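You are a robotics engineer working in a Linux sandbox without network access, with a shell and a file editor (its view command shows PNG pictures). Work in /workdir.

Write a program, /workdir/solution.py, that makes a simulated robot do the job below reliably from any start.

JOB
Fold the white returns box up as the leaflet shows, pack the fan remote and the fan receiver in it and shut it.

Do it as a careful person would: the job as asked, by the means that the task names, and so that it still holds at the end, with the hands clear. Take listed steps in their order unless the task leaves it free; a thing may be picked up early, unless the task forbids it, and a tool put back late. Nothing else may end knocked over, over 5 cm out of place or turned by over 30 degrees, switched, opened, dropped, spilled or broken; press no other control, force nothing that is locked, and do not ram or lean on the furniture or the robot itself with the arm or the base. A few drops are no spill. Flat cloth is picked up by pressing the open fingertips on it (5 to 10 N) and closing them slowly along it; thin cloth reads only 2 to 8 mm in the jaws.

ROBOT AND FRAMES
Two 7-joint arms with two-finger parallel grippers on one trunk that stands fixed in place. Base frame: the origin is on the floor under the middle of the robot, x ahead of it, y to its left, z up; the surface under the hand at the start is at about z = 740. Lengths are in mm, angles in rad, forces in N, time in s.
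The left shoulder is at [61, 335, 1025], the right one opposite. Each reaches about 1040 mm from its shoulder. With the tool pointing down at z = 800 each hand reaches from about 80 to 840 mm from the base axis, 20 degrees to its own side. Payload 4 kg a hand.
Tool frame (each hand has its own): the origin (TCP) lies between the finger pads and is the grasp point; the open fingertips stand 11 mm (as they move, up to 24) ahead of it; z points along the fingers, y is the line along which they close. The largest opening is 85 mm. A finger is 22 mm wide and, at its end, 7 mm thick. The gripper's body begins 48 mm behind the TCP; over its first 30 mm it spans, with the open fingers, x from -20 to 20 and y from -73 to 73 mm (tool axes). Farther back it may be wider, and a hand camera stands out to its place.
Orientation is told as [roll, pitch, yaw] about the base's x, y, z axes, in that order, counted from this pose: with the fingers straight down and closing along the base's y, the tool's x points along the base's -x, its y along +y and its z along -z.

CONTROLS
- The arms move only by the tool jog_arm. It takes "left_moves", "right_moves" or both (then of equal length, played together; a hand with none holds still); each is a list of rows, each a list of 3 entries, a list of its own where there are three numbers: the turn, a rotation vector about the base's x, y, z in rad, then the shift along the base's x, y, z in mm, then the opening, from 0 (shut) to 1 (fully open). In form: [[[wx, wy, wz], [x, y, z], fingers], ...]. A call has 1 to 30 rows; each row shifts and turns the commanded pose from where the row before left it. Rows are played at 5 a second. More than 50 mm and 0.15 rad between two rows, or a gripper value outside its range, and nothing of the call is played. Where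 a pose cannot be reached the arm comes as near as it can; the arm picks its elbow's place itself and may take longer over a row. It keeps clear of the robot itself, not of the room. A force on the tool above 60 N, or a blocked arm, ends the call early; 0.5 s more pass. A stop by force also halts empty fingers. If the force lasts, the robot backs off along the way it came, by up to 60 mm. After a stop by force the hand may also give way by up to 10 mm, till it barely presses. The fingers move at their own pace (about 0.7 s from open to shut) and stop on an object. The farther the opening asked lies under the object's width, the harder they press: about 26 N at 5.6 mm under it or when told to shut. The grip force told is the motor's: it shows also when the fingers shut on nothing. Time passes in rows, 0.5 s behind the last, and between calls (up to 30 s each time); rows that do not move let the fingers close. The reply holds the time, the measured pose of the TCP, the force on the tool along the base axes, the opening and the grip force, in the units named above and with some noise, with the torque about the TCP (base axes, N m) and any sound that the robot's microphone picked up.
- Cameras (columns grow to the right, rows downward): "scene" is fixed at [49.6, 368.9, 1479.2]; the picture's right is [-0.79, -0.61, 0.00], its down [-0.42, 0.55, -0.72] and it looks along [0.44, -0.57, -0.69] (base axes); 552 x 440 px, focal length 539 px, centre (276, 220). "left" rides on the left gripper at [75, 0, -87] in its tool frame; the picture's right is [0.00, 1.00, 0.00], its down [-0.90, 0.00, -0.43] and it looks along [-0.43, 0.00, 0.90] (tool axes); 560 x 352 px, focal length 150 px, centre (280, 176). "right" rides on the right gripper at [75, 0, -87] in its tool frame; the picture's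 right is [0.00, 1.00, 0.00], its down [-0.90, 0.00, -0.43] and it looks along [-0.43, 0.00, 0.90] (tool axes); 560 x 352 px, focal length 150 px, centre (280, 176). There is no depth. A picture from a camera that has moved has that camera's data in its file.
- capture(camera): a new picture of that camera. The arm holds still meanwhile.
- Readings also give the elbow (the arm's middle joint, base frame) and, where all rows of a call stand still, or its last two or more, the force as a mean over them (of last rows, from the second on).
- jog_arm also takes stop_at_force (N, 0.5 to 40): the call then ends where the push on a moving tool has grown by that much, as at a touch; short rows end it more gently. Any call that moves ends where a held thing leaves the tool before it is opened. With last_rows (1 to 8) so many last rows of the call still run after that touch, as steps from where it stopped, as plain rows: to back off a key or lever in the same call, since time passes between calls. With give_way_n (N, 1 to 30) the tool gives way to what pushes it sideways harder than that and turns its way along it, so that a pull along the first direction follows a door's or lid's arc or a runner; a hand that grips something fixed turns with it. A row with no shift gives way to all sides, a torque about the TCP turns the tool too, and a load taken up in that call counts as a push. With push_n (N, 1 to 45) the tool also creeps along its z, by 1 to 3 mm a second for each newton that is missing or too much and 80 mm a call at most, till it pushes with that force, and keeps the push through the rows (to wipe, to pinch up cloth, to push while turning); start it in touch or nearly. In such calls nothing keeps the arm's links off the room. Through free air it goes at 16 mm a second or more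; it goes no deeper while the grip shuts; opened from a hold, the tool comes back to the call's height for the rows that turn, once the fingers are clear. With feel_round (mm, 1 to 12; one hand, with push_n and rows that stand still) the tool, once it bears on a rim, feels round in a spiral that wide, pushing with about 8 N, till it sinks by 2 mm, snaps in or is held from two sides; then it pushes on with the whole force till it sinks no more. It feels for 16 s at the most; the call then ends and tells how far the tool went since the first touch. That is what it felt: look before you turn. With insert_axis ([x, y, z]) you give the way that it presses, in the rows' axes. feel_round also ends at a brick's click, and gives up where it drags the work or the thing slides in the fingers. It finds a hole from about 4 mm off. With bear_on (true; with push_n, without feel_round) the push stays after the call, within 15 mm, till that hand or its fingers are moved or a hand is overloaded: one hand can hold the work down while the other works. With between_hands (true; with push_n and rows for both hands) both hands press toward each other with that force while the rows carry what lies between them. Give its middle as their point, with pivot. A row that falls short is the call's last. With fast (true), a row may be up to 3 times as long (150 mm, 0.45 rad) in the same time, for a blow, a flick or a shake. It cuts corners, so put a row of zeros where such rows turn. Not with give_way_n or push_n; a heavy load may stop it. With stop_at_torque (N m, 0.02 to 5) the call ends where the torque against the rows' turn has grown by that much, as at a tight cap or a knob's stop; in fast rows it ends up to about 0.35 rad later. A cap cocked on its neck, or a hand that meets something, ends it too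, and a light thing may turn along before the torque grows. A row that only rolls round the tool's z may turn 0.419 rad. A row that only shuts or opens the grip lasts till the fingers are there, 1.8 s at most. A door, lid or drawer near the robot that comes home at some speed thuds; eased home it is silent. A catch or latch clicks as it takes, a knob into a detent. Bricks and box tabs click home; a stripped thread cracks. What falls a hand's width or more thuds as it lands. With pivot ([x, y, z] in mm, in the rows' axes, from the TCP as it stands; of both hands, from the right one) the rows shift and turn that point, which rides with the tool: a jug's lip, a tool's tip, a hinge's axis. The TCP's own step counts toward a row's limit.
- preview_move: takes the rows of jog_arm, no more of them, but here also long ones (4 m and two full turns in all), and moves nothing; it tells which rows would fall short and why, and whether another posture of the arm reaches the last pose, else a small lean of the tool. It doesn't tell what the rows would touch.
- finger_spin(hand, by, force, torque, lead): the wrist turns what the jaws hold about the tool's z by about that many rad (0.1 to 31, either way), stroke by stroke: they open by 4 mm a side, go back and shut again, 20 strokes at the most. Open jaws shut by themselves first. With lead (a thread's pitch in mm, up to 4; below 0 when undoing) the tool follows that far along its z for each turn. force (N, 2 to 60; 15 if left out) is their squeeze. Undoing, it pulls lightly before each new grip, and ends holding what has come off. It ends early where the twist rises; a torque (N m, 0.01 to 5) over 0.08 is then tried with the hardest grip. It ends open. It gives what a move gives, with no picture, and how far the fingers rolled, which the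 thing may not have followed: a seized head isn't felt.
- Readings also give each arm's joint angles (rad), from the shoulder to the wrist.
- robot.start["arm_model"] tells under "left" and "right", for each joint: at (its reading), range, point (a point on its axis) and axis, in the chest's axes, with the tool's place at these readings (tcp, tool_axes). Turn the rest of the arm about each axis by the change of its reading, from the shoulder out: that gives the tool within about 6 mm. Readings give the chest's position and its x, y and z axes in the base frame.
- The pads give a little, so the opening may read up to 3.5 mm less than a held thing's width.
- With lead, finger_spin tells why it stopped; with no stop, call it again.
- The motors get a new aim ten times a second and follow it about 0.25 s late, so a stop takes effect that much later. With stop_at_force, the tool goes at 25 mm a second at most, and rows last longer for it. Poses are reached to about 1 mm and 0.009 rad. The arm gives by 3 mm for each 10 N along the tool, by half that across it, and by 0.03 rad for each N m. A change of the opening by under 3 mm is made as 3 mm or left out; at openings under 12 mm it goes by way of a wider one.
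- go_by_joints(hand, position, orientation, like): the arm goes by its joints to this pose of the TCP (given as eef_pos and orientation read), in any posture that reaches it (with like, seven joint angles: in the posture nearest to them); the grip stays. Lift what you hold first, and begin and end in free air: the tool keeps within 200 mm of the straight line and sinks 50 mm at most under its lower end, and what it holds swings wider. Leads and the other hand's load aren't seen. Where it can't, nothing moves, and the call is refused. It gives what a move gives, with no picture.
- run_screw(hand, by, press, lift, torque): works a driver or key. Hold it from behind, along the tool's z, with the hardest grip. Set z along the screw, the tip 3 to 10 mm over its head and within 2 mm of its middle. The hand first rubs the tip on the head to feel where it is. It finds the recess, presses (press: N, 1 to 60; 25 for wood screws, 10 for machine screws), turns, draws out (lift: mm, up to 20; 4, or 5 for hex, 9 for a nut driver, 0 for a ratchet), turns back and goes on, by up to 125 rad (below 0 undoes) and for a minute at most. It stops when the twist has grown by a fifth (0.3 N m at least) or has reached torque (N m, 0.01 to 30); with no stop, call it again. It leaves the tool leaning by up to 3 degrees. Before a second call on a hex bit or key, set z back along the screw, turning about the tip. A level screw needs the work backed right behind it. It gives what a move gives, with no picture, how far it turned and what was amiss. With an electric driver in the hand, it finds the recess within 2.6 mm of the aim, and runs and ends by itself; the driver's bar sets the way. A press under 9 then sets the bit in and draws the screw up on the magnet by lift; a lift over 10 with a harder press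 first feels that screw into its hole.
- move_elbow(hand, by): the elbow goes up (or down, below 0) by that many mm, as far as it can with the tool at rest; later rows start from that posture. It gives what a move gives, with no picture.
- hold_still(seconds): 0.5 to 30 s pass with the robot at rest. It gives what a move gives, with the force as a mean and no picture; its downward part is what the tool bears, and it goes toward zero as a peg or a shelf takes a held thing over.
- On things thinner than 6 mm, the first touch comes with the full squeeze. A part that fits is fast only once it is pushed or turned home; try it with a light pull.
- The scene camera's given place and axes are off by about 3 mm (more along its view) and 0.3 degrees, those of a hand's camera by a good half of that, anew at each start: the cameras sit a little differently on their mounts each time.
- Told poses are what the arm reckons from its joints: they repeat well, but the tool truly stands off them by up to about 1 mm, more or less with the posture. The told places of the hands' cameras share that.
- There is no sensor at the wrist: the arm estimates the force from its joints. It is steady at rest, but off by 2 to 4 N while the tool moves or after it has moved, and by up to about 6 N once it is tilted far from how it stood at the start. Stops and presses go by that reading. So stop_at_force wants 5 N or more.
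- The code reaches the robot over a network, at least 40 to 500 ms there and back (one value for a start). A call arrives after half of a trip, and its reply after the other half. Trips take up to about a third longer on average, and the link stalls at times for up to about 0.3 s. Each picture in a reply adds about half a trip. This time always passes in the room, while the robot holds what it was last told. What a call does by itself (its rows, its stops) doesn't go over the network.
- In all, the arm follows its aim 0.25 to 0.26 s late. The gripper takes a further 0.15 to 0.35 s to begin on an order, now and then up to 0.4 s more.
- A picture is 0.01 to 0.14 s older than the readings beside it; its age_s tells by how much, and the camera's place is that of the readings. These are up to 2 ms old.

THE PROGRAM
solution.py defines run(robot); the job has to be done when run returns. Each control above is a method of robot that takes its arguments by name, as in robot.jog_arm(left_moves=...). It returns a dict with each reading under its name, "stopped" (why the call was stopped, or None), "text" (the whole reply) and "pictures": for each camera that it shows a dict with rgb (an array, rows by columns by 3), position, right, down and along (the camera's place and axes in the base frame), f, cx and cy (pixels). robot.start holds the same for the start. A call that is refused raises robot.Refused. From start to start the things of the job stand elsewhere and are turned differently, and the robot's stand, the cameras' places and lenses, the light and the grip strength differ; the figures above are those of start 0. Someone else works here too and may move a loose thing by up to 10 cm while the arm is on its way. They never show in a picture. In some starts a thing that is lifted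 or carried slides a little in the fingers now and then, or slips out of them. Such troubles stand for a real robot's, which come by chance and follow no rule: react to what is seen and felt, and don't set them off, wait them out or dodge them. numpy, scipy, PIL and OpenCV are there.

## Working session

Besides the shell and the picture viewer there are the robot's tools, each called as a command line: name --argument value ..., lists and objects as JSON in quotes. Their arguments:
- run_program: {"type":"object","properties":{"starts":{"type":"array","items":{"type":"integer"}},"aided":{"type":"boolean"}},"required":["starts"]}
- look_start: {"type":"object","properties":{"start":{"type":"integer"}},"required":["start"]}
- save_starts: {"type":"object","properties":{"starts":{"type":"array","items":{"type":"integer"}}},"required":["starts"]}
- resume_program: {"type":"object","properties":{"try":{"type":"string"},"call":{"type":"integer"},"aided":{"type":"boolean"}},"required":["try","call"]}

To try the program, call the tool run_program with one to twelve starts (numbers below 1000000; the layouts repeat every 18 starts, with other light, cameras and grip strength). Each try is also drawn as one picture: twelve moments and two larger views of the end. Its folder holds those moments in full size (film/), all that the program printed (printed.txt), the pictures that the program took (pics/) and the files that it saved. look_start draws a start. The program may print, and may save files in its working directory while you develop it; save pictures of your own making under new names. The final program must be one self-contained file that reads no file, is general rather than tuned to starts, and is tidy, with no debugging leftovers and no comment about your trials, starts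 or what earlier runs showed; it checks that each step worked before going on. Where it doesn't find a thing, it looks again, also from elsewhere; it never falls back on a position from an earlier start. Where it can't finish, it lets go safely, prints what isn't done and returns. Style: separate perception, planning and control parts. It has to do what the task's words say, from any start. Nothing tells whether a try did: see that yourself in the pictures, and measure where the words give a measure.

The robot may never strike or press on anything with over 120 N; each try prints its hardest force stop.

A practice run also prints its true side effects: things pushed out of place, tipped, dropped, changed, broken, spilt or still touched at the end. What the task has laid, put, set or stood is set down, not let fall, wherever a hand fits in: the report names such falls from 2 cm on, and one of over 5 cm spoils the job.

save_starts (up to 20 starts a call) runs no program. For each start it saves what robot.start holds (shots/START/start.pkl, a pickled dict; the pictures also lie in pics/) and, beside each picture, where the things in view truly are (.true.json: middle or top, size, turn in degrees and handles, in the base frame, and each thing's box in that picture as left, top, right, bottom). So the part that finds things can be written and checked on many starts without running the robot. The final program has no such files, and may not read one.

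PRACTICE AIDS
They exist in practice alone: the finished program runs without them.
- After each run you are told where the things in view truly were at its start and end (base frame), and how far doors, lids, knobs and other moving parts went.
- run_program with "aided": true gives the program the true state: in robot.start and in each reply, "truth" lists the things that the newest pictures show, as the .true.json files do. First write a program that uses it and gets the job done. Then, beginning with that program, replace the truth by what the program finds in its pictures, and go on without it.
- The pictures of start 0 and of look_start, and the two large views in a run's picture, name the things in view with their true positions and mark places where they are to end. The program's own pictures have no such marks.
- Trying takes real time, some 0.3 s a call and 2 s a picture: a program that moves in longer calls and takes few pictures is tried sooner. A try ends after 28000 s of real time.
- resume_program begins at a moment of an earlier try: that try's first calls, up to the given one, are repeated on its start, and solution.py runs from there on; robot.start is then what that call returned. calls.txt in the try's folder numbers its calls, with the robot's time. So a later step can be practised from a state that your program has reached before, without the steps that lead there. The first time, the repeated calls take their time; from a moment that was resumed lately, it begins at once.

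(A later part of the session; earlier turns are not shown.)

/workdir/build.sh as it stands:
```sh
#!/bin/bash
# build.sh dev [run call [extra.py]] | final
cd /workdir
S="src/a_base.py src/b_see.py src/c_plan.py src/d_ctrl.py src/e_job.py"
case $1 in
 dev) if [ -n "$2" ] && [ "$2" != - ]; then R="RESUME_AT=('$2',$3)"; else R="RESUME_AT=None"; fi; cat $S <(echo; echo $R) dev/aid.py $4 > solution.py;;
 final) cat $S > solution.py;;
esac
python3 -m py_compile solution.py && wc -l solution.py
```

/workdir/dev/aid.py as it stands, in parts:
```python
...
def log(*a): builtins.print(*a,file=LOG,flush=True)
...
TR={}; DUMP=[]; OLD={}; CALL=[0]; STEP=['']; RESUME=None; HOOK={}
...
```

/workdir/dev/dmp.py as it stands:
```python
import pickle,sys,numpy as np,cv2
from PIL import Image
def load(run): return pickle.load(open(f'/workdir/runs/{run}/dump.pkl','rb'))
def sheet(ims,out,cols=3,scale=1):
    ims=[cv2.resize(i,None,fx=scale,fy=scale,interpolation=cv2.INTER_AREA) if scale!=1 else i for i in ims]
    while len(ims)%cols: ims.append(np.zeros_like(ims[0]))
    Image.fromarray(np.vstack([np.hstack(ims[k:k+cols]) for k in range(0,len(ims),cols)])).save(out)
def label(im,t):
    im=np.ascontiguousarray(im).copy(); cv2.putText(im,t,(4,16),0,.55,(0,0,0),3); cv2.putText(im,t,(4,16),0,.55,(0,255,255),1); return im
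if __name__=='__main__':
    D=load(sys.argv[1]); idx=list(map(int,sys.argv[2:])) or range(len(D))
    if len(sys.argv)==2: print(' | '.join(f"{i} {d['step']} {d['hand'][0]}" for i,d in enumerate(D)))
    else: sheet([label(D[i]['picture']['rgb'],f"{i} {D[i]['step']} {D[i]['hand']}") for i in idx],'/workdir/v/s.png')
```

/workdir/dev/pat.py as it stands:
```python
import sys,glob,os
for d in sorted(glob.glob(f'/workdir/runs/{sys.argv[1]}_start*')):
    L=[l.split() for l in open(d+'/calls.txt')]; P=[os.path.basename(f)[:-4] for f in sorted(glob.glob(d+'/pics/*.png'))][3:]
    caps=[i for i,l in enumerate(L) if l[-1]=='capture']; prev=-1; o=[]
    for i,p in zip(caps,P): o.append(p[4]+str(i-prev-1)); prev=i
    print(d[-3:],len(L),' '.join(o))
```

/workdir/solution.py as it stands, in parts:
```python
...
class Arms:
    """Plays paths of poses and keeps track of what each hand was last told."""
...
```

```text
start 174: the program ran to its end; ended at 541 s after 234 calls; force stops 0; side effects: none; picture: runs/069_start174/film.png
truly, at the start (base frame, mm): white returns box middle [418.0, -147.0, 741.0], turned -167.0 degrees; fan remote middle [609.0, 110.0, 748.0], turned 41.0 degrees; white returns box inside top [418.0, -149.0, 743.0], turned -167.0 degrees; fan receiver middle [407.0, 244.0, 749.0], turned -124.0 degrees; white returns box left back ear middle [551.0, -222.0, 741.0], turned to 0.0 degrees (shut 90.0, open 0.0); white returns box left side middle [528.0, -122.0, 741.0], turned to -0.0 degrees (shut 90.0, open 0.0); white returns box back wall middle [441.0, -248.0, 741.0], turned to -0.0 degrees (shut 90.0, open 0.0); box leaflet middle [736.0, -259.0, 873.0], turned -106.0 degrees; white returns box left lid wing middle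 [563.0, -324.0, 741.0], turned to 0.0 degrees (shut 90.0, open 0.0); white returns box lid middle [463.0, -344.0, 741.0], turned to 0.0 degrees (shut 90.0, open 0.0); white returns box left front ear middle [505.0, -22.0, 741.0], turned to -0.0 degrees (shut 90.0, open 0.0); white returns box front wall middle [394.0, -47.0, 741.0], turned to -0.0 degrees (shut 90.0, open 0.0); white returns box right back ear middle [331.0, -273.0, 741.0], turned to 0.0 degrees (shut 90.0, open 0.0); white returns box right side middle [307.0, -173.0, 741.0], turned to -0.0 degrees (shut 90.0, open 0.0); white returns box wall top middle [388.0, -18.0, 741.0], turned to -0.0 degrees (shut 90.0, open 0.0); white returns box right lid wing middle [364.0, -370.0, 741.0], turned to 0.0 degrees (shut 90.0, open 0.0)
truly, at the end (base frame, mm): white returns box wall top middle [437.0, 83.0, 795.0], turned to 85.8 degrees (shut 90.0, open 0.0); white returns box front wall middle [437.0, 87.0, 768.0], turned to 89.5 degrees (shut 90.0, open 0.0); white returns box lid flap middle [438.0, 75.0, 773.0], turned to 87.5 degrees (shut 90.0, open 0.0); white returns box inner wall middle [438.0, 80.0, 769.0], turned to 93.4 degrees (shut 90.0, open 0.0); white returns box back wall middle [445.0, -68.0, 768.0], turned to 87.6 degrees (shut 90.0, open 0.0); white returns box lid middle [442.0, 3.0, 795.0], turned to 92.2 degrees (shut 90.0, open 0.0); white returns box right lid wing middle [360.0, 2.0, 775.0], turned to 90.4 degrees (shut 90.0, open 0.0); white returns box right side middle [354.0, 5.0, 768.0], turned to 89.3 degrees (shut 90.0, open 0.0); white returns box left lid wing middle [523.0, 10.0, 775.0], turned to 89.5 degrees (shut 90.0, open 0.0); white returns box left side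 middle [528.0, 14.0, 768.0], turned to 89.3 degrees (shut 90.0, open 0.0); box leaflet middle [736.0, -259.0, 873.0], turned -106.0 degrees
truly, parts that move: white returns box left back ear turns from 90 (shut) to 0 (open) degrees: 0 at the start, -10.1 to 172 on the way, 89.4 at the end; white returns box left side turns from 90 (shut) to 0 (open) degrees: -0 at the start, -0 to 139.5 on the way, 89.3 at the end; white returns box back wall turns from 90 (shut) to 0 (open) degrees: -0 at the start, -0 to 90.5 on the way, 87.6 at the end; white returns box left lid wing turns from 90 (shut) to 0 (open) degrees: 0 at the start, 0 to 163.8 on the way, 89.5 at the end; white returns box lid turns from 90 (shut) to 0 (open) degrees: 0 at the start, -0.1 to 92.2 on the way, 92.2 at the end; white returns box left front ear turns from 90 (shut) to 0 (open) degrees: -0 at the start, -10.1 to 172 on the way, 89.6 at the end; white returns box front wall turns from 90 (shut) to 0 (open) degrees: -0 at the start, -0 to 90.6 on the way, 89.5 at the end; white returns box right back ear turns from 90 (shut) to 0 (open) degrees: 0 at the start, -12.8 to 172 on the way, 89.4 at the end
The box is folded, packed and shut.

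start 175: the program ran to its end; ended at 512 s after 224 calls; force stops 0; side effects: none; picture: runs/069_start175/film.png
truly, at the start (base frame, mm): white returns box middle [430.0, -179.0, 741.0], turned -171.0 degrees; fan remote middle [478.0, 54.0, 748.0], turned -88.0 degrees; white returns box inside top [431.0, -181.0, 743.0], turned -171.0 degrees; fan receiver middle [676.0, 151.0, 749.0], turned -62.0 degrees; white returns box back wall middle [447.0, -281.0, 741.0], turned to -0.0 degrees (shut 90.0, open 0.0); white returns box left back ear middle [558.0, -263.0, 741.0], turned to 0.0 degrees (shut 90.0, open 0.0); white returns box left side middle [542.0, -161.0, 741.0], turned to -0.0 degrees (shut 90.0, open 0.0); white returns box lid middle [462.0, -378.0, 741.0], turned to 0.0 degrees (shut 90.0, open 0.0); white returns box left lid wing middle [564.0, -365.0, 741.0], turned to 0.0 degrees (shut 90.0, open 0.0); white returns box right back ear middle [335.0, -299.0, 741.0], turned to 0.0 degrees (shut 90.0, open 0.0); white returns box right side middle [319.0, -197.0, 741.0], turned to -0.0 degrees (shut 90.0, open 0.0); white returns box front wall middle [414.0, -77.0, 741.0], turned to -0.0 degrees (shut 90.0, open 0.0); white returns box left front ear middle [526.0, -60.0, 741.0], turned to -0.0 degrees (shut 90.0, open 0.0); white returns box right lid wing middle [362.0, -398.0, 741.0], turned to 0.0 degrees (shut 90.0, open 0.0); white returns box wall top middle [409.0, -48.0, 741.0], turned to -0.0 degrees (shut 90.0, open 0.0); box leaflet middle [775.0, -159.0, 873.0], turned -105.0 degrees
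truly, at the end (base frame, mm): white returns box middle [451.0, 11.0, 741.0], turned -177.0 degrees; white returns box wall top middle [447.0, 84.0, 795.0], turned to 84.4 degrees (shut 90.0, open 0.0); white returns box front wall middle [447.0, 88.0, 768.0], turned to 89.5 degrees (shut 90.0, open 0.0); white returns box lid flap middle [448.0, 76.0, 773.0], turned to 87.4 degrees (shut 90.0, open 0.0); white returns box inner wall middle [447.0, 81.0, 769.0], turned to 94.7 degrees (shut 90.0, open 0.0); white returns box back wall middle [455.0, -67.0, 768.0], turned to 87.6 degrees (shut 90.0, open 0.0); white returns box left front ear middle [505.0, 87.0, 768.0], turned to 89.6 degrees (shut 90.0, open 0.0); white returns box lid middle [451.0, 4.0, 795.0], turned to 92.3 degrees (shut 90.0, open 0.0); white returns box right lid wing middle [369.0, 3.0, 774.0], turned to 89.7 degrees (shut 90.0, open 0.0); white returns box right side middle [364.0, 7.0, 768.0], turned to 89.3 degrees (shut 90.0, open 0.0); white returns box left lid wing middle [533.0, 11.0, 774.0], turned to 89.4 degrees (shut 90.0, open 0.0); white returns box left side middle [538.0, 15.0, 768.0], turned to 89.3 degrees (shut 90.0, open 0.0); box leaflet middle [775.0, -159.0, 873.0], turned -105.0 degrees
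truly, parts that move: white returns box back wall turns from 90 (shut) to 0 (open) degrees: -0 at the start, -0 to 90.5 on the way, 87.6 at the end; white returns box left back ear turns from 90 (shut) to 0 (open) degrees: 0 at the start, -11 to 172 on the way, 89.6 at the end; white returns box left side turns from 90 (shut) to 0 (open) degrees: -0 at the start, -0 to 140 on the way, 89.3 at the end; white returns box lid turns from 90 (shut) to 0 (open) degrees: 0 at the start, 0 to 92.3 on the way, 92.3 at the end; white returns box left lid wing turns from 90 (shut) to 0 (open) degrees: 0 at the start, 0 to 165.1 on the way, 89.4 at the end; white returns box right back ear turns from 90 (shut) to 0 (open) degrees: 0 at the start, -11 to 172 on the way, 89.6 at the end; white returns box right side turns from 90 (shut) to 0 (open) degrees: -0 at the start, -0 to 139.9 on the way, 89.3 at the end; white returns box front wall turns from 90 (shut) to 0 (open) degrees: -0 at the start, -0 to 90.9 on the way, 89.5 at the end
The box is folded, packed and shut.

start 176: the program ran to its end; ended at 677 s after 261 calls; force stops 0; side effects: none; picture: runs/069_start176/film.png
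truly, at the start (base frame, mm): white returns box middle [397.0, -150.0, 741.0], turned 150.0 degrees; fan remote middle [424.0, 126.0, 748.0], turned 82.0 degrees; white returns box inside top [396.0, -152.0, 743.0], turned 150.0 degrees; fan receiver middle [392.0, 251.0, 749.0], turned 134.0 degrees; white returns box left back ear middle [443.0, -296.0, 741.0], turned to 0.0 degrees (shut 90.0, open 0.0); white returns box left lid wing middle [383.0, -379.0, 741.0], turned to 0.0 degrees (shut 90.0, open 0.0); white returns box left side middle [495.0, -207.0, 741.0], turned to -0.0 degrees (shut 90.0, open 0.0); white returns box back wall middle [345.0, -240.0, 741.0], turned to -0.0 degrees (shut 90.0, open 0.0); white returns box lid middle [296.0, -324.0, 741.0], turned to 0.0 degrees (shut 90.0, open 0.0); box leaflet middle [717.0, -151.0, 873.0], turned -75.0 degrees; white returns box left front ear middle [546.0, -118.0, 741.0], turned to -0.0 degrees (shut 90.0, open 0.0); white returns box lid flap middle [249.0, -405.0, 741.0], turned to 0.0 degrees (shut 90.0, open 0.0); white returns box front wall middle [449.0, -61.0, 741.0], turned to -0.0 degrees (shut 90.0, open 0.0); white returns box right back ear middle [248.0, -182.0, 741.0], turned to 0.0 degrees (shut 90.0, open 0.0); white returns box right lid wing middle [206.0, -276.0, 741.0], turned to 0.0 degrees (shut 90.0, open 0.0); white returns box wall top middle [464.0, -35.0, 741.0], turned to -0.0 degrees (shut 90.0, open 0.0)
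truly, at the end (base frame, mm): white returns box wall top middle [402.0, 86.0, 795.0], turned to 83.4 degrees (shut 90.0, open 0.0); white returns box front wall middle [402.0, 89.0, 768.0], turned to 89.5 degrees (shut 90.0, open 0.0); white returns box lid flap middle [402.0, 77.0, 773.0], turned to 87.4 degrees (shut 90.0, open 0.0); white returns box inner wall middle [402.0, 82.0, 769.0], turned to 95.8 degrees (shut 90.0, open 0.0); white returns box back wall middle [409.0, -65.0, 768.0], turned to 87.6 degrees (shut 90.0, open 0.0); white returns box left front ear middle [459.0, 88.0, 768.0], turned to 89.6 degrees (shut 90.0, open 0.0); white returns box lid middle [405.0, 5.0, 795.0], turned to 92.3 degrees (shut 90.0, open 0.0); white returns box right lid wing middle [324.0, 5.0, 774.0], turned to 91.5 degrees (shut 90.0, open 0.0); white returns box right side middle [318.0, 8.0, 768.0], turned to 89.3 degrees (shut 90.0, open 0.0); white returns box left lid wing middle [487.0, 12.0, 774.0], turned to 91.3 degrees (shut 90.0, open 0.0); white returns box left side middle [492.0, 16.0, 768.0], turned to 89.3 degrees (shut 90.0, open 0.0); box leaflet middle [717.0, -151.0, 873.0], turned -75.0 degrees
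truly, parts that move: white returns box left back ear turns from 90 (shut) to 0 (open) degrees: 0 at the start, -9.3 to 172 on the way, 89.6 at the end; white returns box left lid wing turns from 90 (shut) to 0 (open) degrees: 0 at the start, 0 to 165.6 on the way, 91.3 at the end; white returns box left side turns from 90 (shut) to 0 (open) degrees: -0 at the start, -0 to 139.1 on the way, 89.3 at the end; white returns box back wall turns from 90 (shut) to 0 (open) degrees: -0 at the start, -0 to 90.5 on the way, 87.6 at the end; white returns box lid turns from 90 (shut) to 0 (open) degrees: 0 at the start, 0 to 92.3 on the way, 92.3 at the end; white returns box left front ear turns from 90 (shut) to 0 (open) degrees: -0 at the start, -9.3 to 172 on the way, 89.6 at the end; white returns box lid flap turns from 90 (shut) to 0 (open) degrees: 0 at the start, 0 to 105.3 on the way, 87.4 at the end; white returns box front wall turns from 90 (shut) to 0 (open) degrees: -0 at the start, -0 to 90.6 on the way, 89.5 at the end
The box is folded, packed and shut.

start 177: the program ran to its end; ended at 572 s after 223 calls; force stops 0; side effects: none; picture: runs/069_start177/film.png
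truly, at the start (base frame, mm): white returns box middle [444.0, -216.0, 741.0], turned 169.0 degrees; fan remote middle [494.0, 137.0, 748.0], turned -179.0 degrees; white returns box inside top [443.0, -218.0, 743.0], turned 169.0 degrees; fan receiver middle [610.0, 168.0, 749.0], turned 23.0 degrees; white returns box inner wall middle [474.0, -57.0, 741.0], turned to -0.0 degrees (shut 90.0, open 0.0); white returns box back wall middle [424.0, -318.0, 741.0], turned to -0.0 degrees (shut 90.0, open 0.0); white returns box left back ear middle [535.0, -338.0, 741.0], turned to 0.0 degrees (shut 90.0, open 0.0); white returns box wall top middle [469.0, -85.0, 741.0], turned to -0.0 degrees (shut 90.0, open 0.0); white returns box left side middle [555.0, -237.0, 741.0], turned to -0.0 degrees (shut 90.0, open 0.0); white returns box lid middle [406.0, -414.0, 741.0], turned to 0.0 degrees (shut 90.0, open 0.0); white returns box right back ear middle [313.0, -296.0, 741.0], turned to 0.0 degrees (shut 90.0, open 0.0); white returns box left lid wing middle [506.0, -436.0, 741.0], turned to 0.0 degrees (shut 90.0, open 0.0); white returns box front wall middle [463.0, -115.0, 741.0], turned to -0.0 degrees (shut 90.0, open 0.0); white returns box right side middle [333.0, -195.0, 741.0], turned to -0.0 degrees (shut 90.0, open 0.0); white returns box left front ear middle [574.0, -137.0, 741.0], turned to -0.0 degrees (shut 90.0, open 0.0); white returns box right lid wing middle [305.0, -398.0, 741.0], turned to 0.0 degrees (shut 90.0, open 0.0)
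truly, at the end (base frame, mm): white returns box wall top middle [435.0, 87.0, 795.0], turned to 85.3 degrees (shut 90.0, open 0.0); white returns box front wall middle [435.0, 90.0, 768.0], turned to 89.5 degrees (shut 90.0, open 0.0); white returns box lid flap middle [436.0, 78.0, 771.0], turned to 86.9 degrees (shut 90.0, open 0.0); white returns box inner wall middle [435.0, 83.0, 769.0], turned to 93.9 degrees (shut 90.0, open 0.0); white returns box back wall middle [442.0, -64.0, 768.0], turned to 87.6 degrees (shut 90.0, open 0.0); white returns box lid middle [439.0, 6.0, 794.0], turned to 92.8 degrees (shut 90.0, open 0.0); white returns box right lid wing middle [357.0, 6.0, 774.0], turned to 91.7 degrees (shut 90.0, open 0.0); white returns box right side middle [352.0, 9.0, 768.0], turned to 89.4 degrees (shut 90.0, open 0.0); white returns box left lid wing middle [520.0, 13.0, 774.0], turned to 90.5 degrees (shut 90.0, open 0.0); white returns box left side middle [525.0, 17.0, 768.0], turned to 89.4 degrees (shut 90.0, open 0.0); box leaflet middle [744.0, -220.0, 873.0], turned -78.0 degrees
truly, parts that move: white returns box inner wall turns from 90 (shut) to 0 (open) degrees: -0 at the start, -0 to 122.6 on the way, 93.9 at the end; white returns box back wall turns from 90 (shut) to 0 (open) degrees: -0 at the start, -0 to 90.5 on the way, 87.6 at the end; white returns box left back ear turns from 90 (shut) to 0 (open) degrees: 0 at the start, -7.9 to 172 on the way, 89.6 at the end; white returns box wall top turns from 90 (shut) to 0 (open) degrees: -0 at the start, -0.1 to 86.4 on the way, 85.3 at the end; white returns box left side turns from 90 (shut) to 0 (open) degrees: -0 at the start, -0 to 138.5 on the way, 89.4 at the end; white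 returns box lid turns from 90 (shut) to 0 (open) degrees: 0 at the start, -0.3 to 92.8 on the way, 92.8 at the end; white returns box right back ear turns from 90 (shut) to 0 (open) degrees: 0 at the start, -12.8 to 172 on the way, 89.5 at the end; white returns box left lid wing turns from 90 (shut) to 0 (open) degrees: 0 at the start, 0 to 164.7 on the way, 90.5 at the end
The box is folded, packed and shut.

start 178: the program ran to its end; ended at 495 s after 225 calls; force stops 0; side effects: none; picture: runs/069_start178/film.png
truly, at the start (base frame, mm): white returns box middle [421.0, -76.0, 741.0], turned 164.0 degrees; fan remote middle [515.0, 131.0, 748.0], turned -104.0 degrees; white returns box inside top [421.0, -77.0, 743.0], turned 164.0 degrees; fan receiver middle [423.0, 253.0, 749.0], turned 15.0 degrees; white returns box left back ear middle [501.0, -206.0, 741.0], turned to 0.0 degrees (shut 90.0, open 0.0); white returns box left side middle [530.0, -108.0, 741.0], turned to -0.0 degrees (shut 90.0, open 0.0); white returns box back wall middle [392.0, -175.0, 741.0], turned to -0.0 degrees (shut 90.0, open 0.0); white returns box left lid wing middle [462.0, -301.0, 741.0], turned to 0.0 degrees (shut 90.0, open 0.0); white returns box left front ear middle [559.0, -9.0, 741.0], turned to -0.0 degrees (shut 90.0, open 0.0); white returns box inner wall middle [467.0, 80.0, 741.0], turned to -0.0 degrees (shut 90.0, open 0.0); white returns box lid middle [365.0, -269.0, 741.0], turned to -0.0 degrees (shut 90.0, open 0.0); white returns box wall top middle [459.0, 52.0, 741.0], turned to -0.0 degrees (shut 90.0, open 0.0); white returns box front wall middle [450.0, 23.0, 741.0], turned to -0.0 degrees (shut 90.0, open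 0.0); white returns box right back ear middle [284.0, -142.0, 741.0], turned to 0.0 degrees (shut 90.0, open 0.0); white returns box right side middle [313.0, -44.0, 741.0], turned to -0.0 degrees (shut 90.0, open 0.0); white returns box right front ear middle [342.0, 54.0, 741.0], turned to -0.0 degrees (shut 90.0, open 0.0)
truly, at the end (base frame, mm): white returns box middle [479.0, 6.0, 741.0], turned 179.0 degrees; white returns box wall top middle [480.0, 79.0, 795.0], turned to 86.3 degrees (shut 90.0, open 0.0); white returns box front wall middle [480.0, 82.0, 768.0], turned to 89.5 degrees (shut 90.0, open 0.0); white returns box lid flap middle [480.0, 71.0, 772.0], turned to 87.1 degrees (shut 90.0, open 0.0); white returns box inner wall middle [480.0, 75.0, 769.0], turned to 92.9 degrees (shut 90.0, open 0.0); white returns box back wall middle [479.0, -72.0, 768.0], turned to 87.6 degrees (shut 90.0, open 0.0); white returns box left front ear middle [538.0, 78.0, 768.0], turned to 89.6 degrees (shut 90.0, open 0.0); white returns box lid middle [479.0, -1.0, 794.0], turned to 92.7 degrees (shut 90.0, open 0.0); white returns box right lid wing middle [397.0, 3.0, 774.0], turned to 89.6 degrees (shut 90.0, open 0.0); white returns box right side middle [393.0, 7.0, 768.0], turned to 89.3 degrees (shut 90.0, open 0.0); white returns box left lid wing middle [562.0, 1.0, 774.0], turned to 89.6 degrees (shut 90.0, open 0.0); white returns box left side middle [566.0, 5.0, 768.0], turned to 89.3 degrees (shut 90.0, open 0.0); box leaflet middle [849.0, -189.0, 873.0], turned -85.0 degrees
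truly, parts that move: white returns box left back ear turns from 90 (shut) to 0 (open) degrees: 0 at the start, -10.3 to 172 on the way, 89.5 at the end; white returns box left side turns from 90 (shut) to 0 (open) degrees: -0 at the start, -0 to 139.6 on the way, 89.3 at the end; white returns box back wall turns from 90 (shut) to 0 (open) degrees: -0 at the start, -0 to 90.5 on the way, 87.6 at the end; white returns box left lid wing turns from 90 (shut) to 0 (open) degrees: 0 at the start, 0 to 165.8 on the way, 89.6 at the end; white returns box left front ear turns from 90 (shut) to 0 (open) degrees: -0 at the start, -10.3 to 172 on the way, 89.6 at the end; white returns box inner wall turns from 90 (shut) to 0 (open) degrees: -0 at the start, -0 to 122.5 on the way, 92.9 at the end; white returns box lid turns from 90 (shut) to 0 (open) degrees: -0 at the start, -0 to 92.7 on the way, 92.7 at the end; white returns box wall top turns from 90 (shut) to 0 (open) degrees: -0 at the start, -0.1 to 87.5 on the way, 86.3 at the end
The box is folded, packed and shut.

start 179: the program ran to its end; ended at 595 s after 270 calls; force stops 0; side effects: none; picture: runs/069_start179/film.png
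truly, at the start (base frame, mm): white returns box middle [487.0, -76.0, 741.0], turned 122.0 degrees; fan remote middle [471.0, 224.0, 748.0], turned 179.0 degrees; white returns box inside top [486.0, -76.0, 743.0], turned 122.0 degrees; fan receiver middle [586.0, 247.0, 749.0], turned -79.0 degrees; white returns box back wall middle [399.0, -130.0, 741.0], turned to -0.0 degrees (shut 90.0, open 0.0); white returns box right front ear middle [515.0, 74.0, 741.0], turned to -0.0 degrees (shut 90.0, open 0.0); white returns box right side middle [428.0, 21.0, 741.0], turned to 0.0 degrees (shut 90.0, open 0.0); white returns box left side middle [546.0, -172.0, 741.0], turned to -0.0 degrees (shut 90.0, open 0.0); white returns box right back ear middle [341.0, -33.0, 741.0], turned to 0.0 degrees (shut 90.0, open 0.0); white returns box left back ear middle [459.0, -226.0, 741.0], turned to 0.0 degrees (shut 90.0, open 0.0); white returns box front wall middle [575.0, -21.0, 741.0], turned to -0.0 degrees (shut 90.0, open 0.0); white returns box lid middle [316.0, -181.0, 741.0], turned to -0.0 degrees (shut 90.0, open 0.0); white returns box wall top middle [601.0, -6.0, 741.0], turned to -0.0 degrees (shut 90.0, open 0.0); white returns box left front ear middle [634.0, -118.0, 741.0], turned to -0.0 degrees (shut 90.0, open 0.0); white returns box right lid wing middle [259.0, -96.0, 741.0], turned to 0.0 degrees (shut 90.0, open 0.0); white returns box left lid wing middle [366.0, -270.0, 741.0], turned to 0.0 degrees (shut 90.0, open 0.0)
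truly, at the end (base frame, mm): white returns box wall top middle [483.0, 86.0, 795.0], turned to 83.1 degrees (shut 90.0, open 0.0); white returns box front wall middle [483.0, 89.0, 768.0], turned to 89.5 degrees (shut 90.0, open 0.0); white returns box lid flap middle [483.0, 77.0, 773.0], turned to 87.5 degrees (shut 90.0, open 0.0); white returns box inner wall middle [483.0, 82.0, 769.0], turned to 96.1 degrees (shut 90.0, open 0.0); white returns box back wall middle [485.0, -66.0, 768.0], turned to 87.6 degrees (shut 90.0, open 0.0); white returns box left front ear middle [540.0, 86.0, 768.0], turned to 89.6 degrees (shut 90.0, open 0.0); white returns box lid middle [484.0, 5.0, 795.0], turned to 92.2 degrees (shut 90.0, open 0.0); white returns box right lid wing middle [402.0, 7.0, 774.0], turned to 89.8 degrees (shut 90.0, open 0.0); white returns box right side middle [397.0, 11.0, 768.0], turned to 89.3 degrees (shut 90.0, open 0.0); white returns box left lid wing middle [566.0, 9.0, 774.0], turned to 89.3 degrees (shut 90.0, open 0.0); white returns box left side middle [570.0, 13.0, 768.0], turned to 89.3 degrees (shut 90.0, open 0.0); box leaflet middle [811.0, -249.0, 873.0], turned -103.0 degrees
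truly, parts that move: white returns box back wall turns from 90 (shut) to 0 (open) degrees: -0 at the start, -0 to 90.5 on the way, 87.6 at the end; white returns box right front ear turns from 90 (shut) to 0 (open) degrees: -0 at the start, -11.2 to 172 on the way, 89.6 at the end; white returns box right side turns from 90 (shut) to 0 (open) degrees: 0 at the start, 0 to 140 on the way, 89.3 at the end; white returns box left side turns from 90 (shut) to 0 (open) degrees: -0 at the start, -0 to 138 on the way, 89.3 at the end; white returns box right back ear turns from 90 (shut) to 0 (open) degrees: 0 at the start, -11.2 to 172 on the way, 89.6 at the end; white returns box left back ear turns from 90 (shut) to 0 (open) degrees: 0 at the start, -6.9 to 172 on the way, 89.7 at the end; white returns box front wall turns from 90 (shut) to 0 (open) degrees: -0 at the start, -0 to 90.5 on the way, 89.5 at the end; white returns box lid turns from 90 (shut) to 0 (open) degrees: -0 at the start, -0 to 92.2 on the way, 92.2 at the end
The box is folded, packed and shut.
```

```bash
cd /workdir; python3 dev/pat.py 069; cat dev/tail.py; cat runs/069_start179/printed.txt; cd dev; python3 tail.py 4 $(for s in 168 169 170 171 172 173 174 175 176 177 178 179; do echo 069_start$s:-2:-1; done)
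```

```text
168 225 l1 r0 l1 l1 l8 l1 l1 l8 r1 r6 r1 r3 r8 r8 r4 r4 l2 l3 l4 l4 l4 l4 l9 l21 r2 r3 r7 r2 r3 r8 r8 r5 l3 l1 l1 l8 l1 l1 l1 l8 l1 l13
169 232 l1 r0 l1 l1 l8 l1 l1 l4 l1 l8 r1 r6 r1 r3 r8 r8 r4 r4 l2 l3 l4 l4 l4 l4 l9 l21 r2 r3 r7 r2 r3 r8 r8 r5 l3 l1 l1 l8 l1 l1 l1 l8 l1 l13
170 233 l1 r0 l1 l1 l8 l1 l1 r9 r6 r1 r5 r1 r3 r8 r8 r4 r4 l2 l3 l4 l4 l4 l4 l9 l22 r2 r3 r7 r2 r3 r8 r8 r5 l3 l1 l1 l8 l1 l1 l1 l8 l1 l13
171 225 l1 r0 l1 l1 l8 l1 l1 l8 r1 r6 r1 r3 r8 r8 r4 r4 l2 l3 l4 l4 l4 l4 l9 l21 r2 r3 r7 r2 r3 r8 r8 r5 l3 l1 l1 l8 l1 l1 l1 l8 l1 l13
172 234 l1 r0 l1 l1 l8 l1 l1 l8 r1 r6 r1 r5 r1 r3 r8 r8 r4 r4 l2 l3 l4 l4 l4 l4 l9 l22 r2 r3 r7 r2 r3 r8 r8 r5 l3 l1 l1 l8 l1 l1 l1 l8 l1 l13
173 225 l1 r0 l1 l1 l8 l1 l1 l8 r1 r6 r1 r3 r8 r8 r4 r4 l2 l3 l4 l4 l4 l4 l9 l21 r2 r3 r7 r2 r3 r8 r8 r5 l3 l1 l1 l8 l1 l1 l1 l8 l1 l13
174 234 l1 r0 l1 l1 l4 l1 l1 l8 l1 l1 l8 r1 r5 r1 r3 r8 r8 r4 r4 l2 l3 l4 l4 l4 l4 l9 l22 r2 r3 r7 r2 r3 r8 r8 r5 l3 l1 l1 l8 l1 l1 l1 l8 l1 l13
175 224 l1 r0 l1 l1 l8 l1 l1 l8 r1 r5 r1 r3 r8 r8 r4 r4 l2 l3 l4 l4 l4 l4 l9 l21 r2 r3 r7 r2 r3 r8 r8 r5 l3 l1 l1 l8 l1 l1 l1 l8 l1 l13
176 261 l1 r0 l1 l1 l9 l1 l8 r1 r5 r1 r5 r1 r3 r8 r8 r4 r4 l2 l3 l4 l4 l4 l4 l9 l20 r2 r3 r7 r2 r3 r8 r8 r5 l3 l1 l1 l10 l1 l1 l1 l1 l5 l1 l1 l1 l8 l1 l1 l1 l8 l1 l13
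177 223 l1 r0 l1 l1 l8 l1 l1 l8 r1 r5 r1 r3 r8 r8 r4 r4 l2 l3 l4 l4 l4 l4 l9 l20 r2 r3 r7 r2 r3 r8 r8 r5 l3 l1 l1 l8 l1 l1 l1 l8 l1 l13
178 225 l1 r0 l1 l1 l8 l1 l1 l8 r1 r5 r1 r3 r8 r8 r4 r4 l2 l3 l4 l4 l4 l4 l9 l22 r2 r3 r7 r2 r3 r8 r8 r5 l3 l1 l1 l8 l1 l1 l1 l8 l1 l13
179 270 l1 r0 l1 l1 l8 l1 l1 l8 r1 r5 r1 r5 r1 r3 r8 r8 r4 r4 l2 l3 l4 l4 l4 l4 l9 l21 r2 r3 r7 r2 r3 r8 r8 r5 l3 l1 l1 l8 l1 l1 l1 l10 l1 l1 l1 l1 l10 l1 l1 l1 l1 l8 l1 l13
# tail.py run:first:last ...  -> crops of the program's pictures (negative indices)
import sys,glob,numpy as np
from dmp import *
ims=[]
for a in sys.argv[2:]:
    r,*idx=a.split(':'); F=sorted(glob.glob(f'/workdir/runs/{r}/pics/*.png'))
    for i in idx: ims.append(label(np.array(Image.open(F[int(i)]).convert('RGB'))[:260,110:450],r[-3:]+' '+F[int(i)].split('/')[-1][:5]))
sheet(ims,'/workdir/v/s.png',int(sys.argv[1]))
The box is folded, packed and shut.
```

```bash
cd /workdir/dev; python3 tail.py 4 $(for s in 168 169 170 171 172 173 174 175 176 177 178 179; do echo 069_start$s:-2; done); cp ../v/s.png ../v/s1.png; python3 tail.py 5 069_start176:-17:-16:-15:-14:-13:-12:-11:-10:-9:-7 069_start179:-14:-13:-12:-11:-9:-8:-7:-6:-4:-3; cp ../v/s.png ../v/s2.png
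```

```text
(no output)
```

View /workdir/v/s1.png

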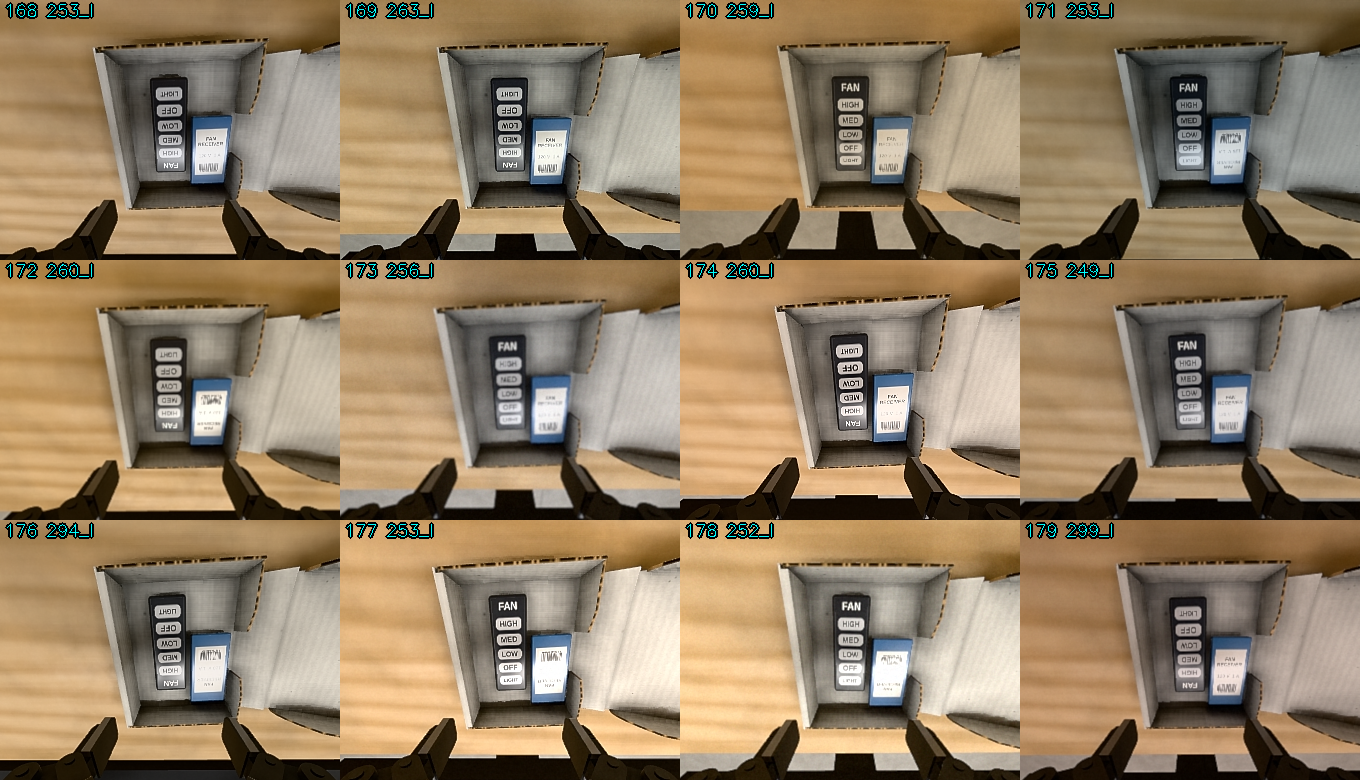

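View /workdir/v/s2.png

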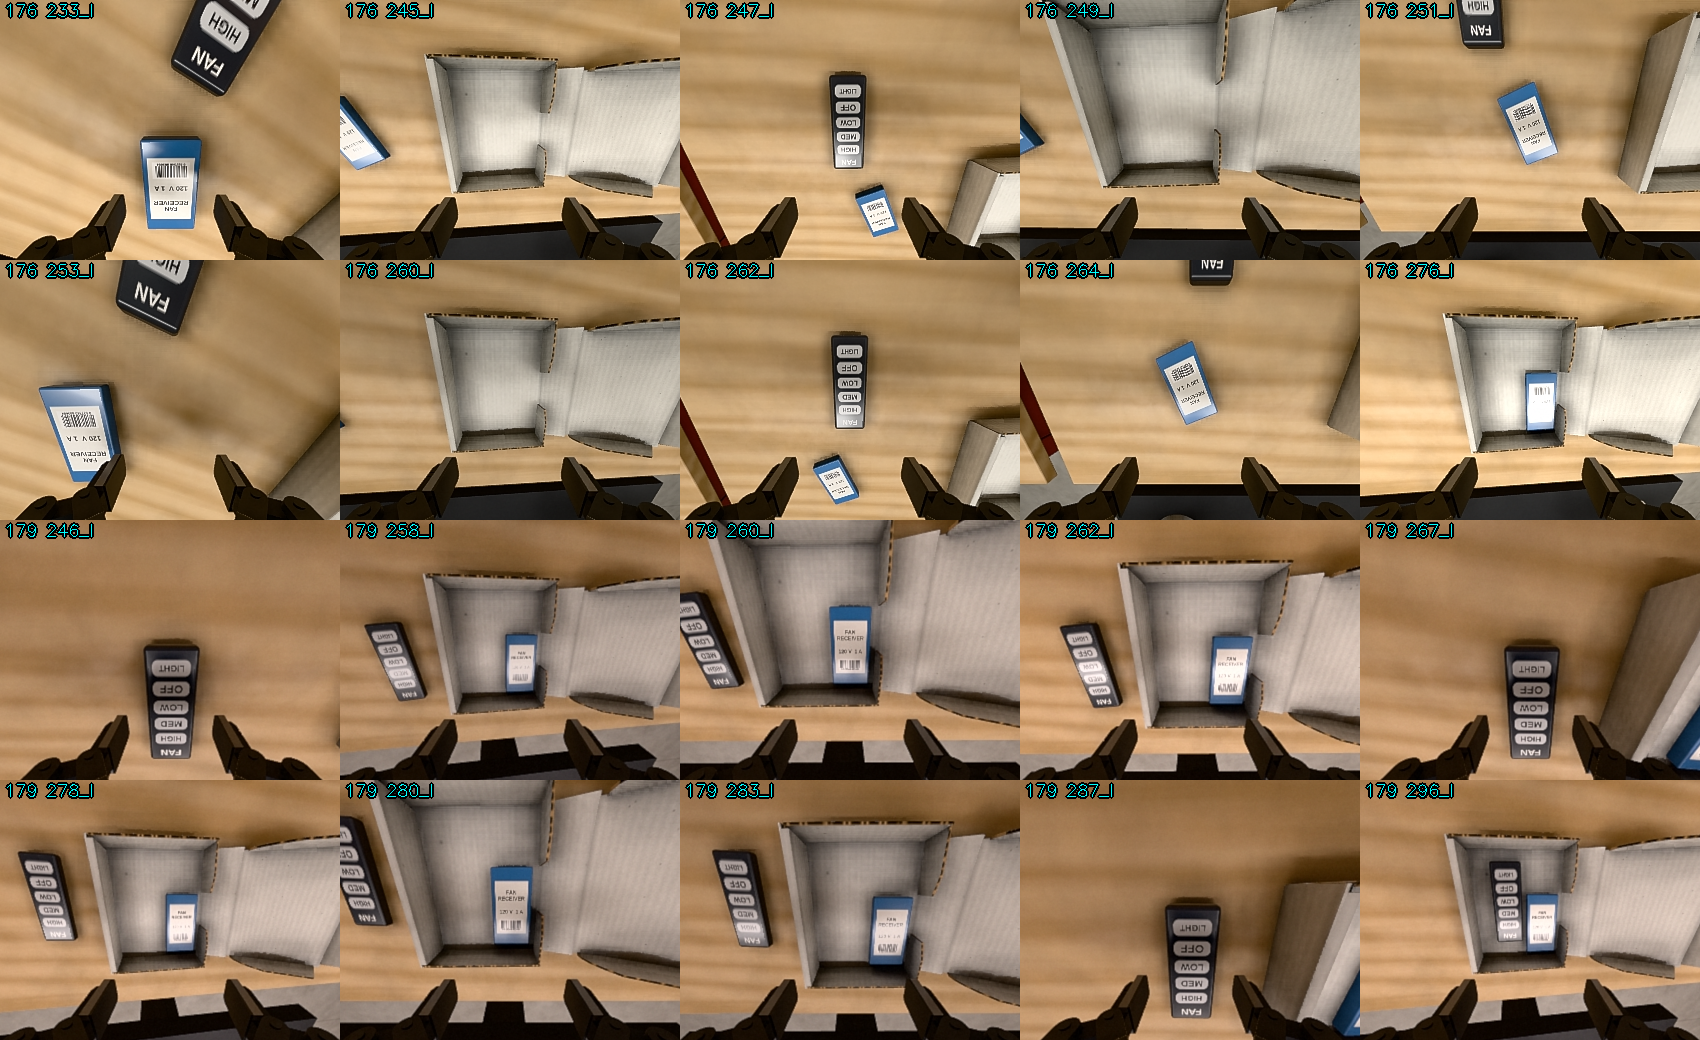

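```bash
cd /workdir; cat > dev/x7.py <<'EOF'

_note=Arms.note
def note(s,reply):
    _note(s,reply)
    if STEP[0].split()[0]=='pack':
        log('      pos',reply['left_eef_pos'],'w',reply['left_width'],'g',reply['left_gripper_force'],'F',reply['left_ft_force'],{k:(v['centre'],v.get('yaw')) for k,v in TR.items() if k.startswith('fan') and v['t']==CALL[0]},reply['stopped'])
Arms.note=note
EOF
./build.sh dev - - dev/x7.py
```

```text
1856 solution.py
```

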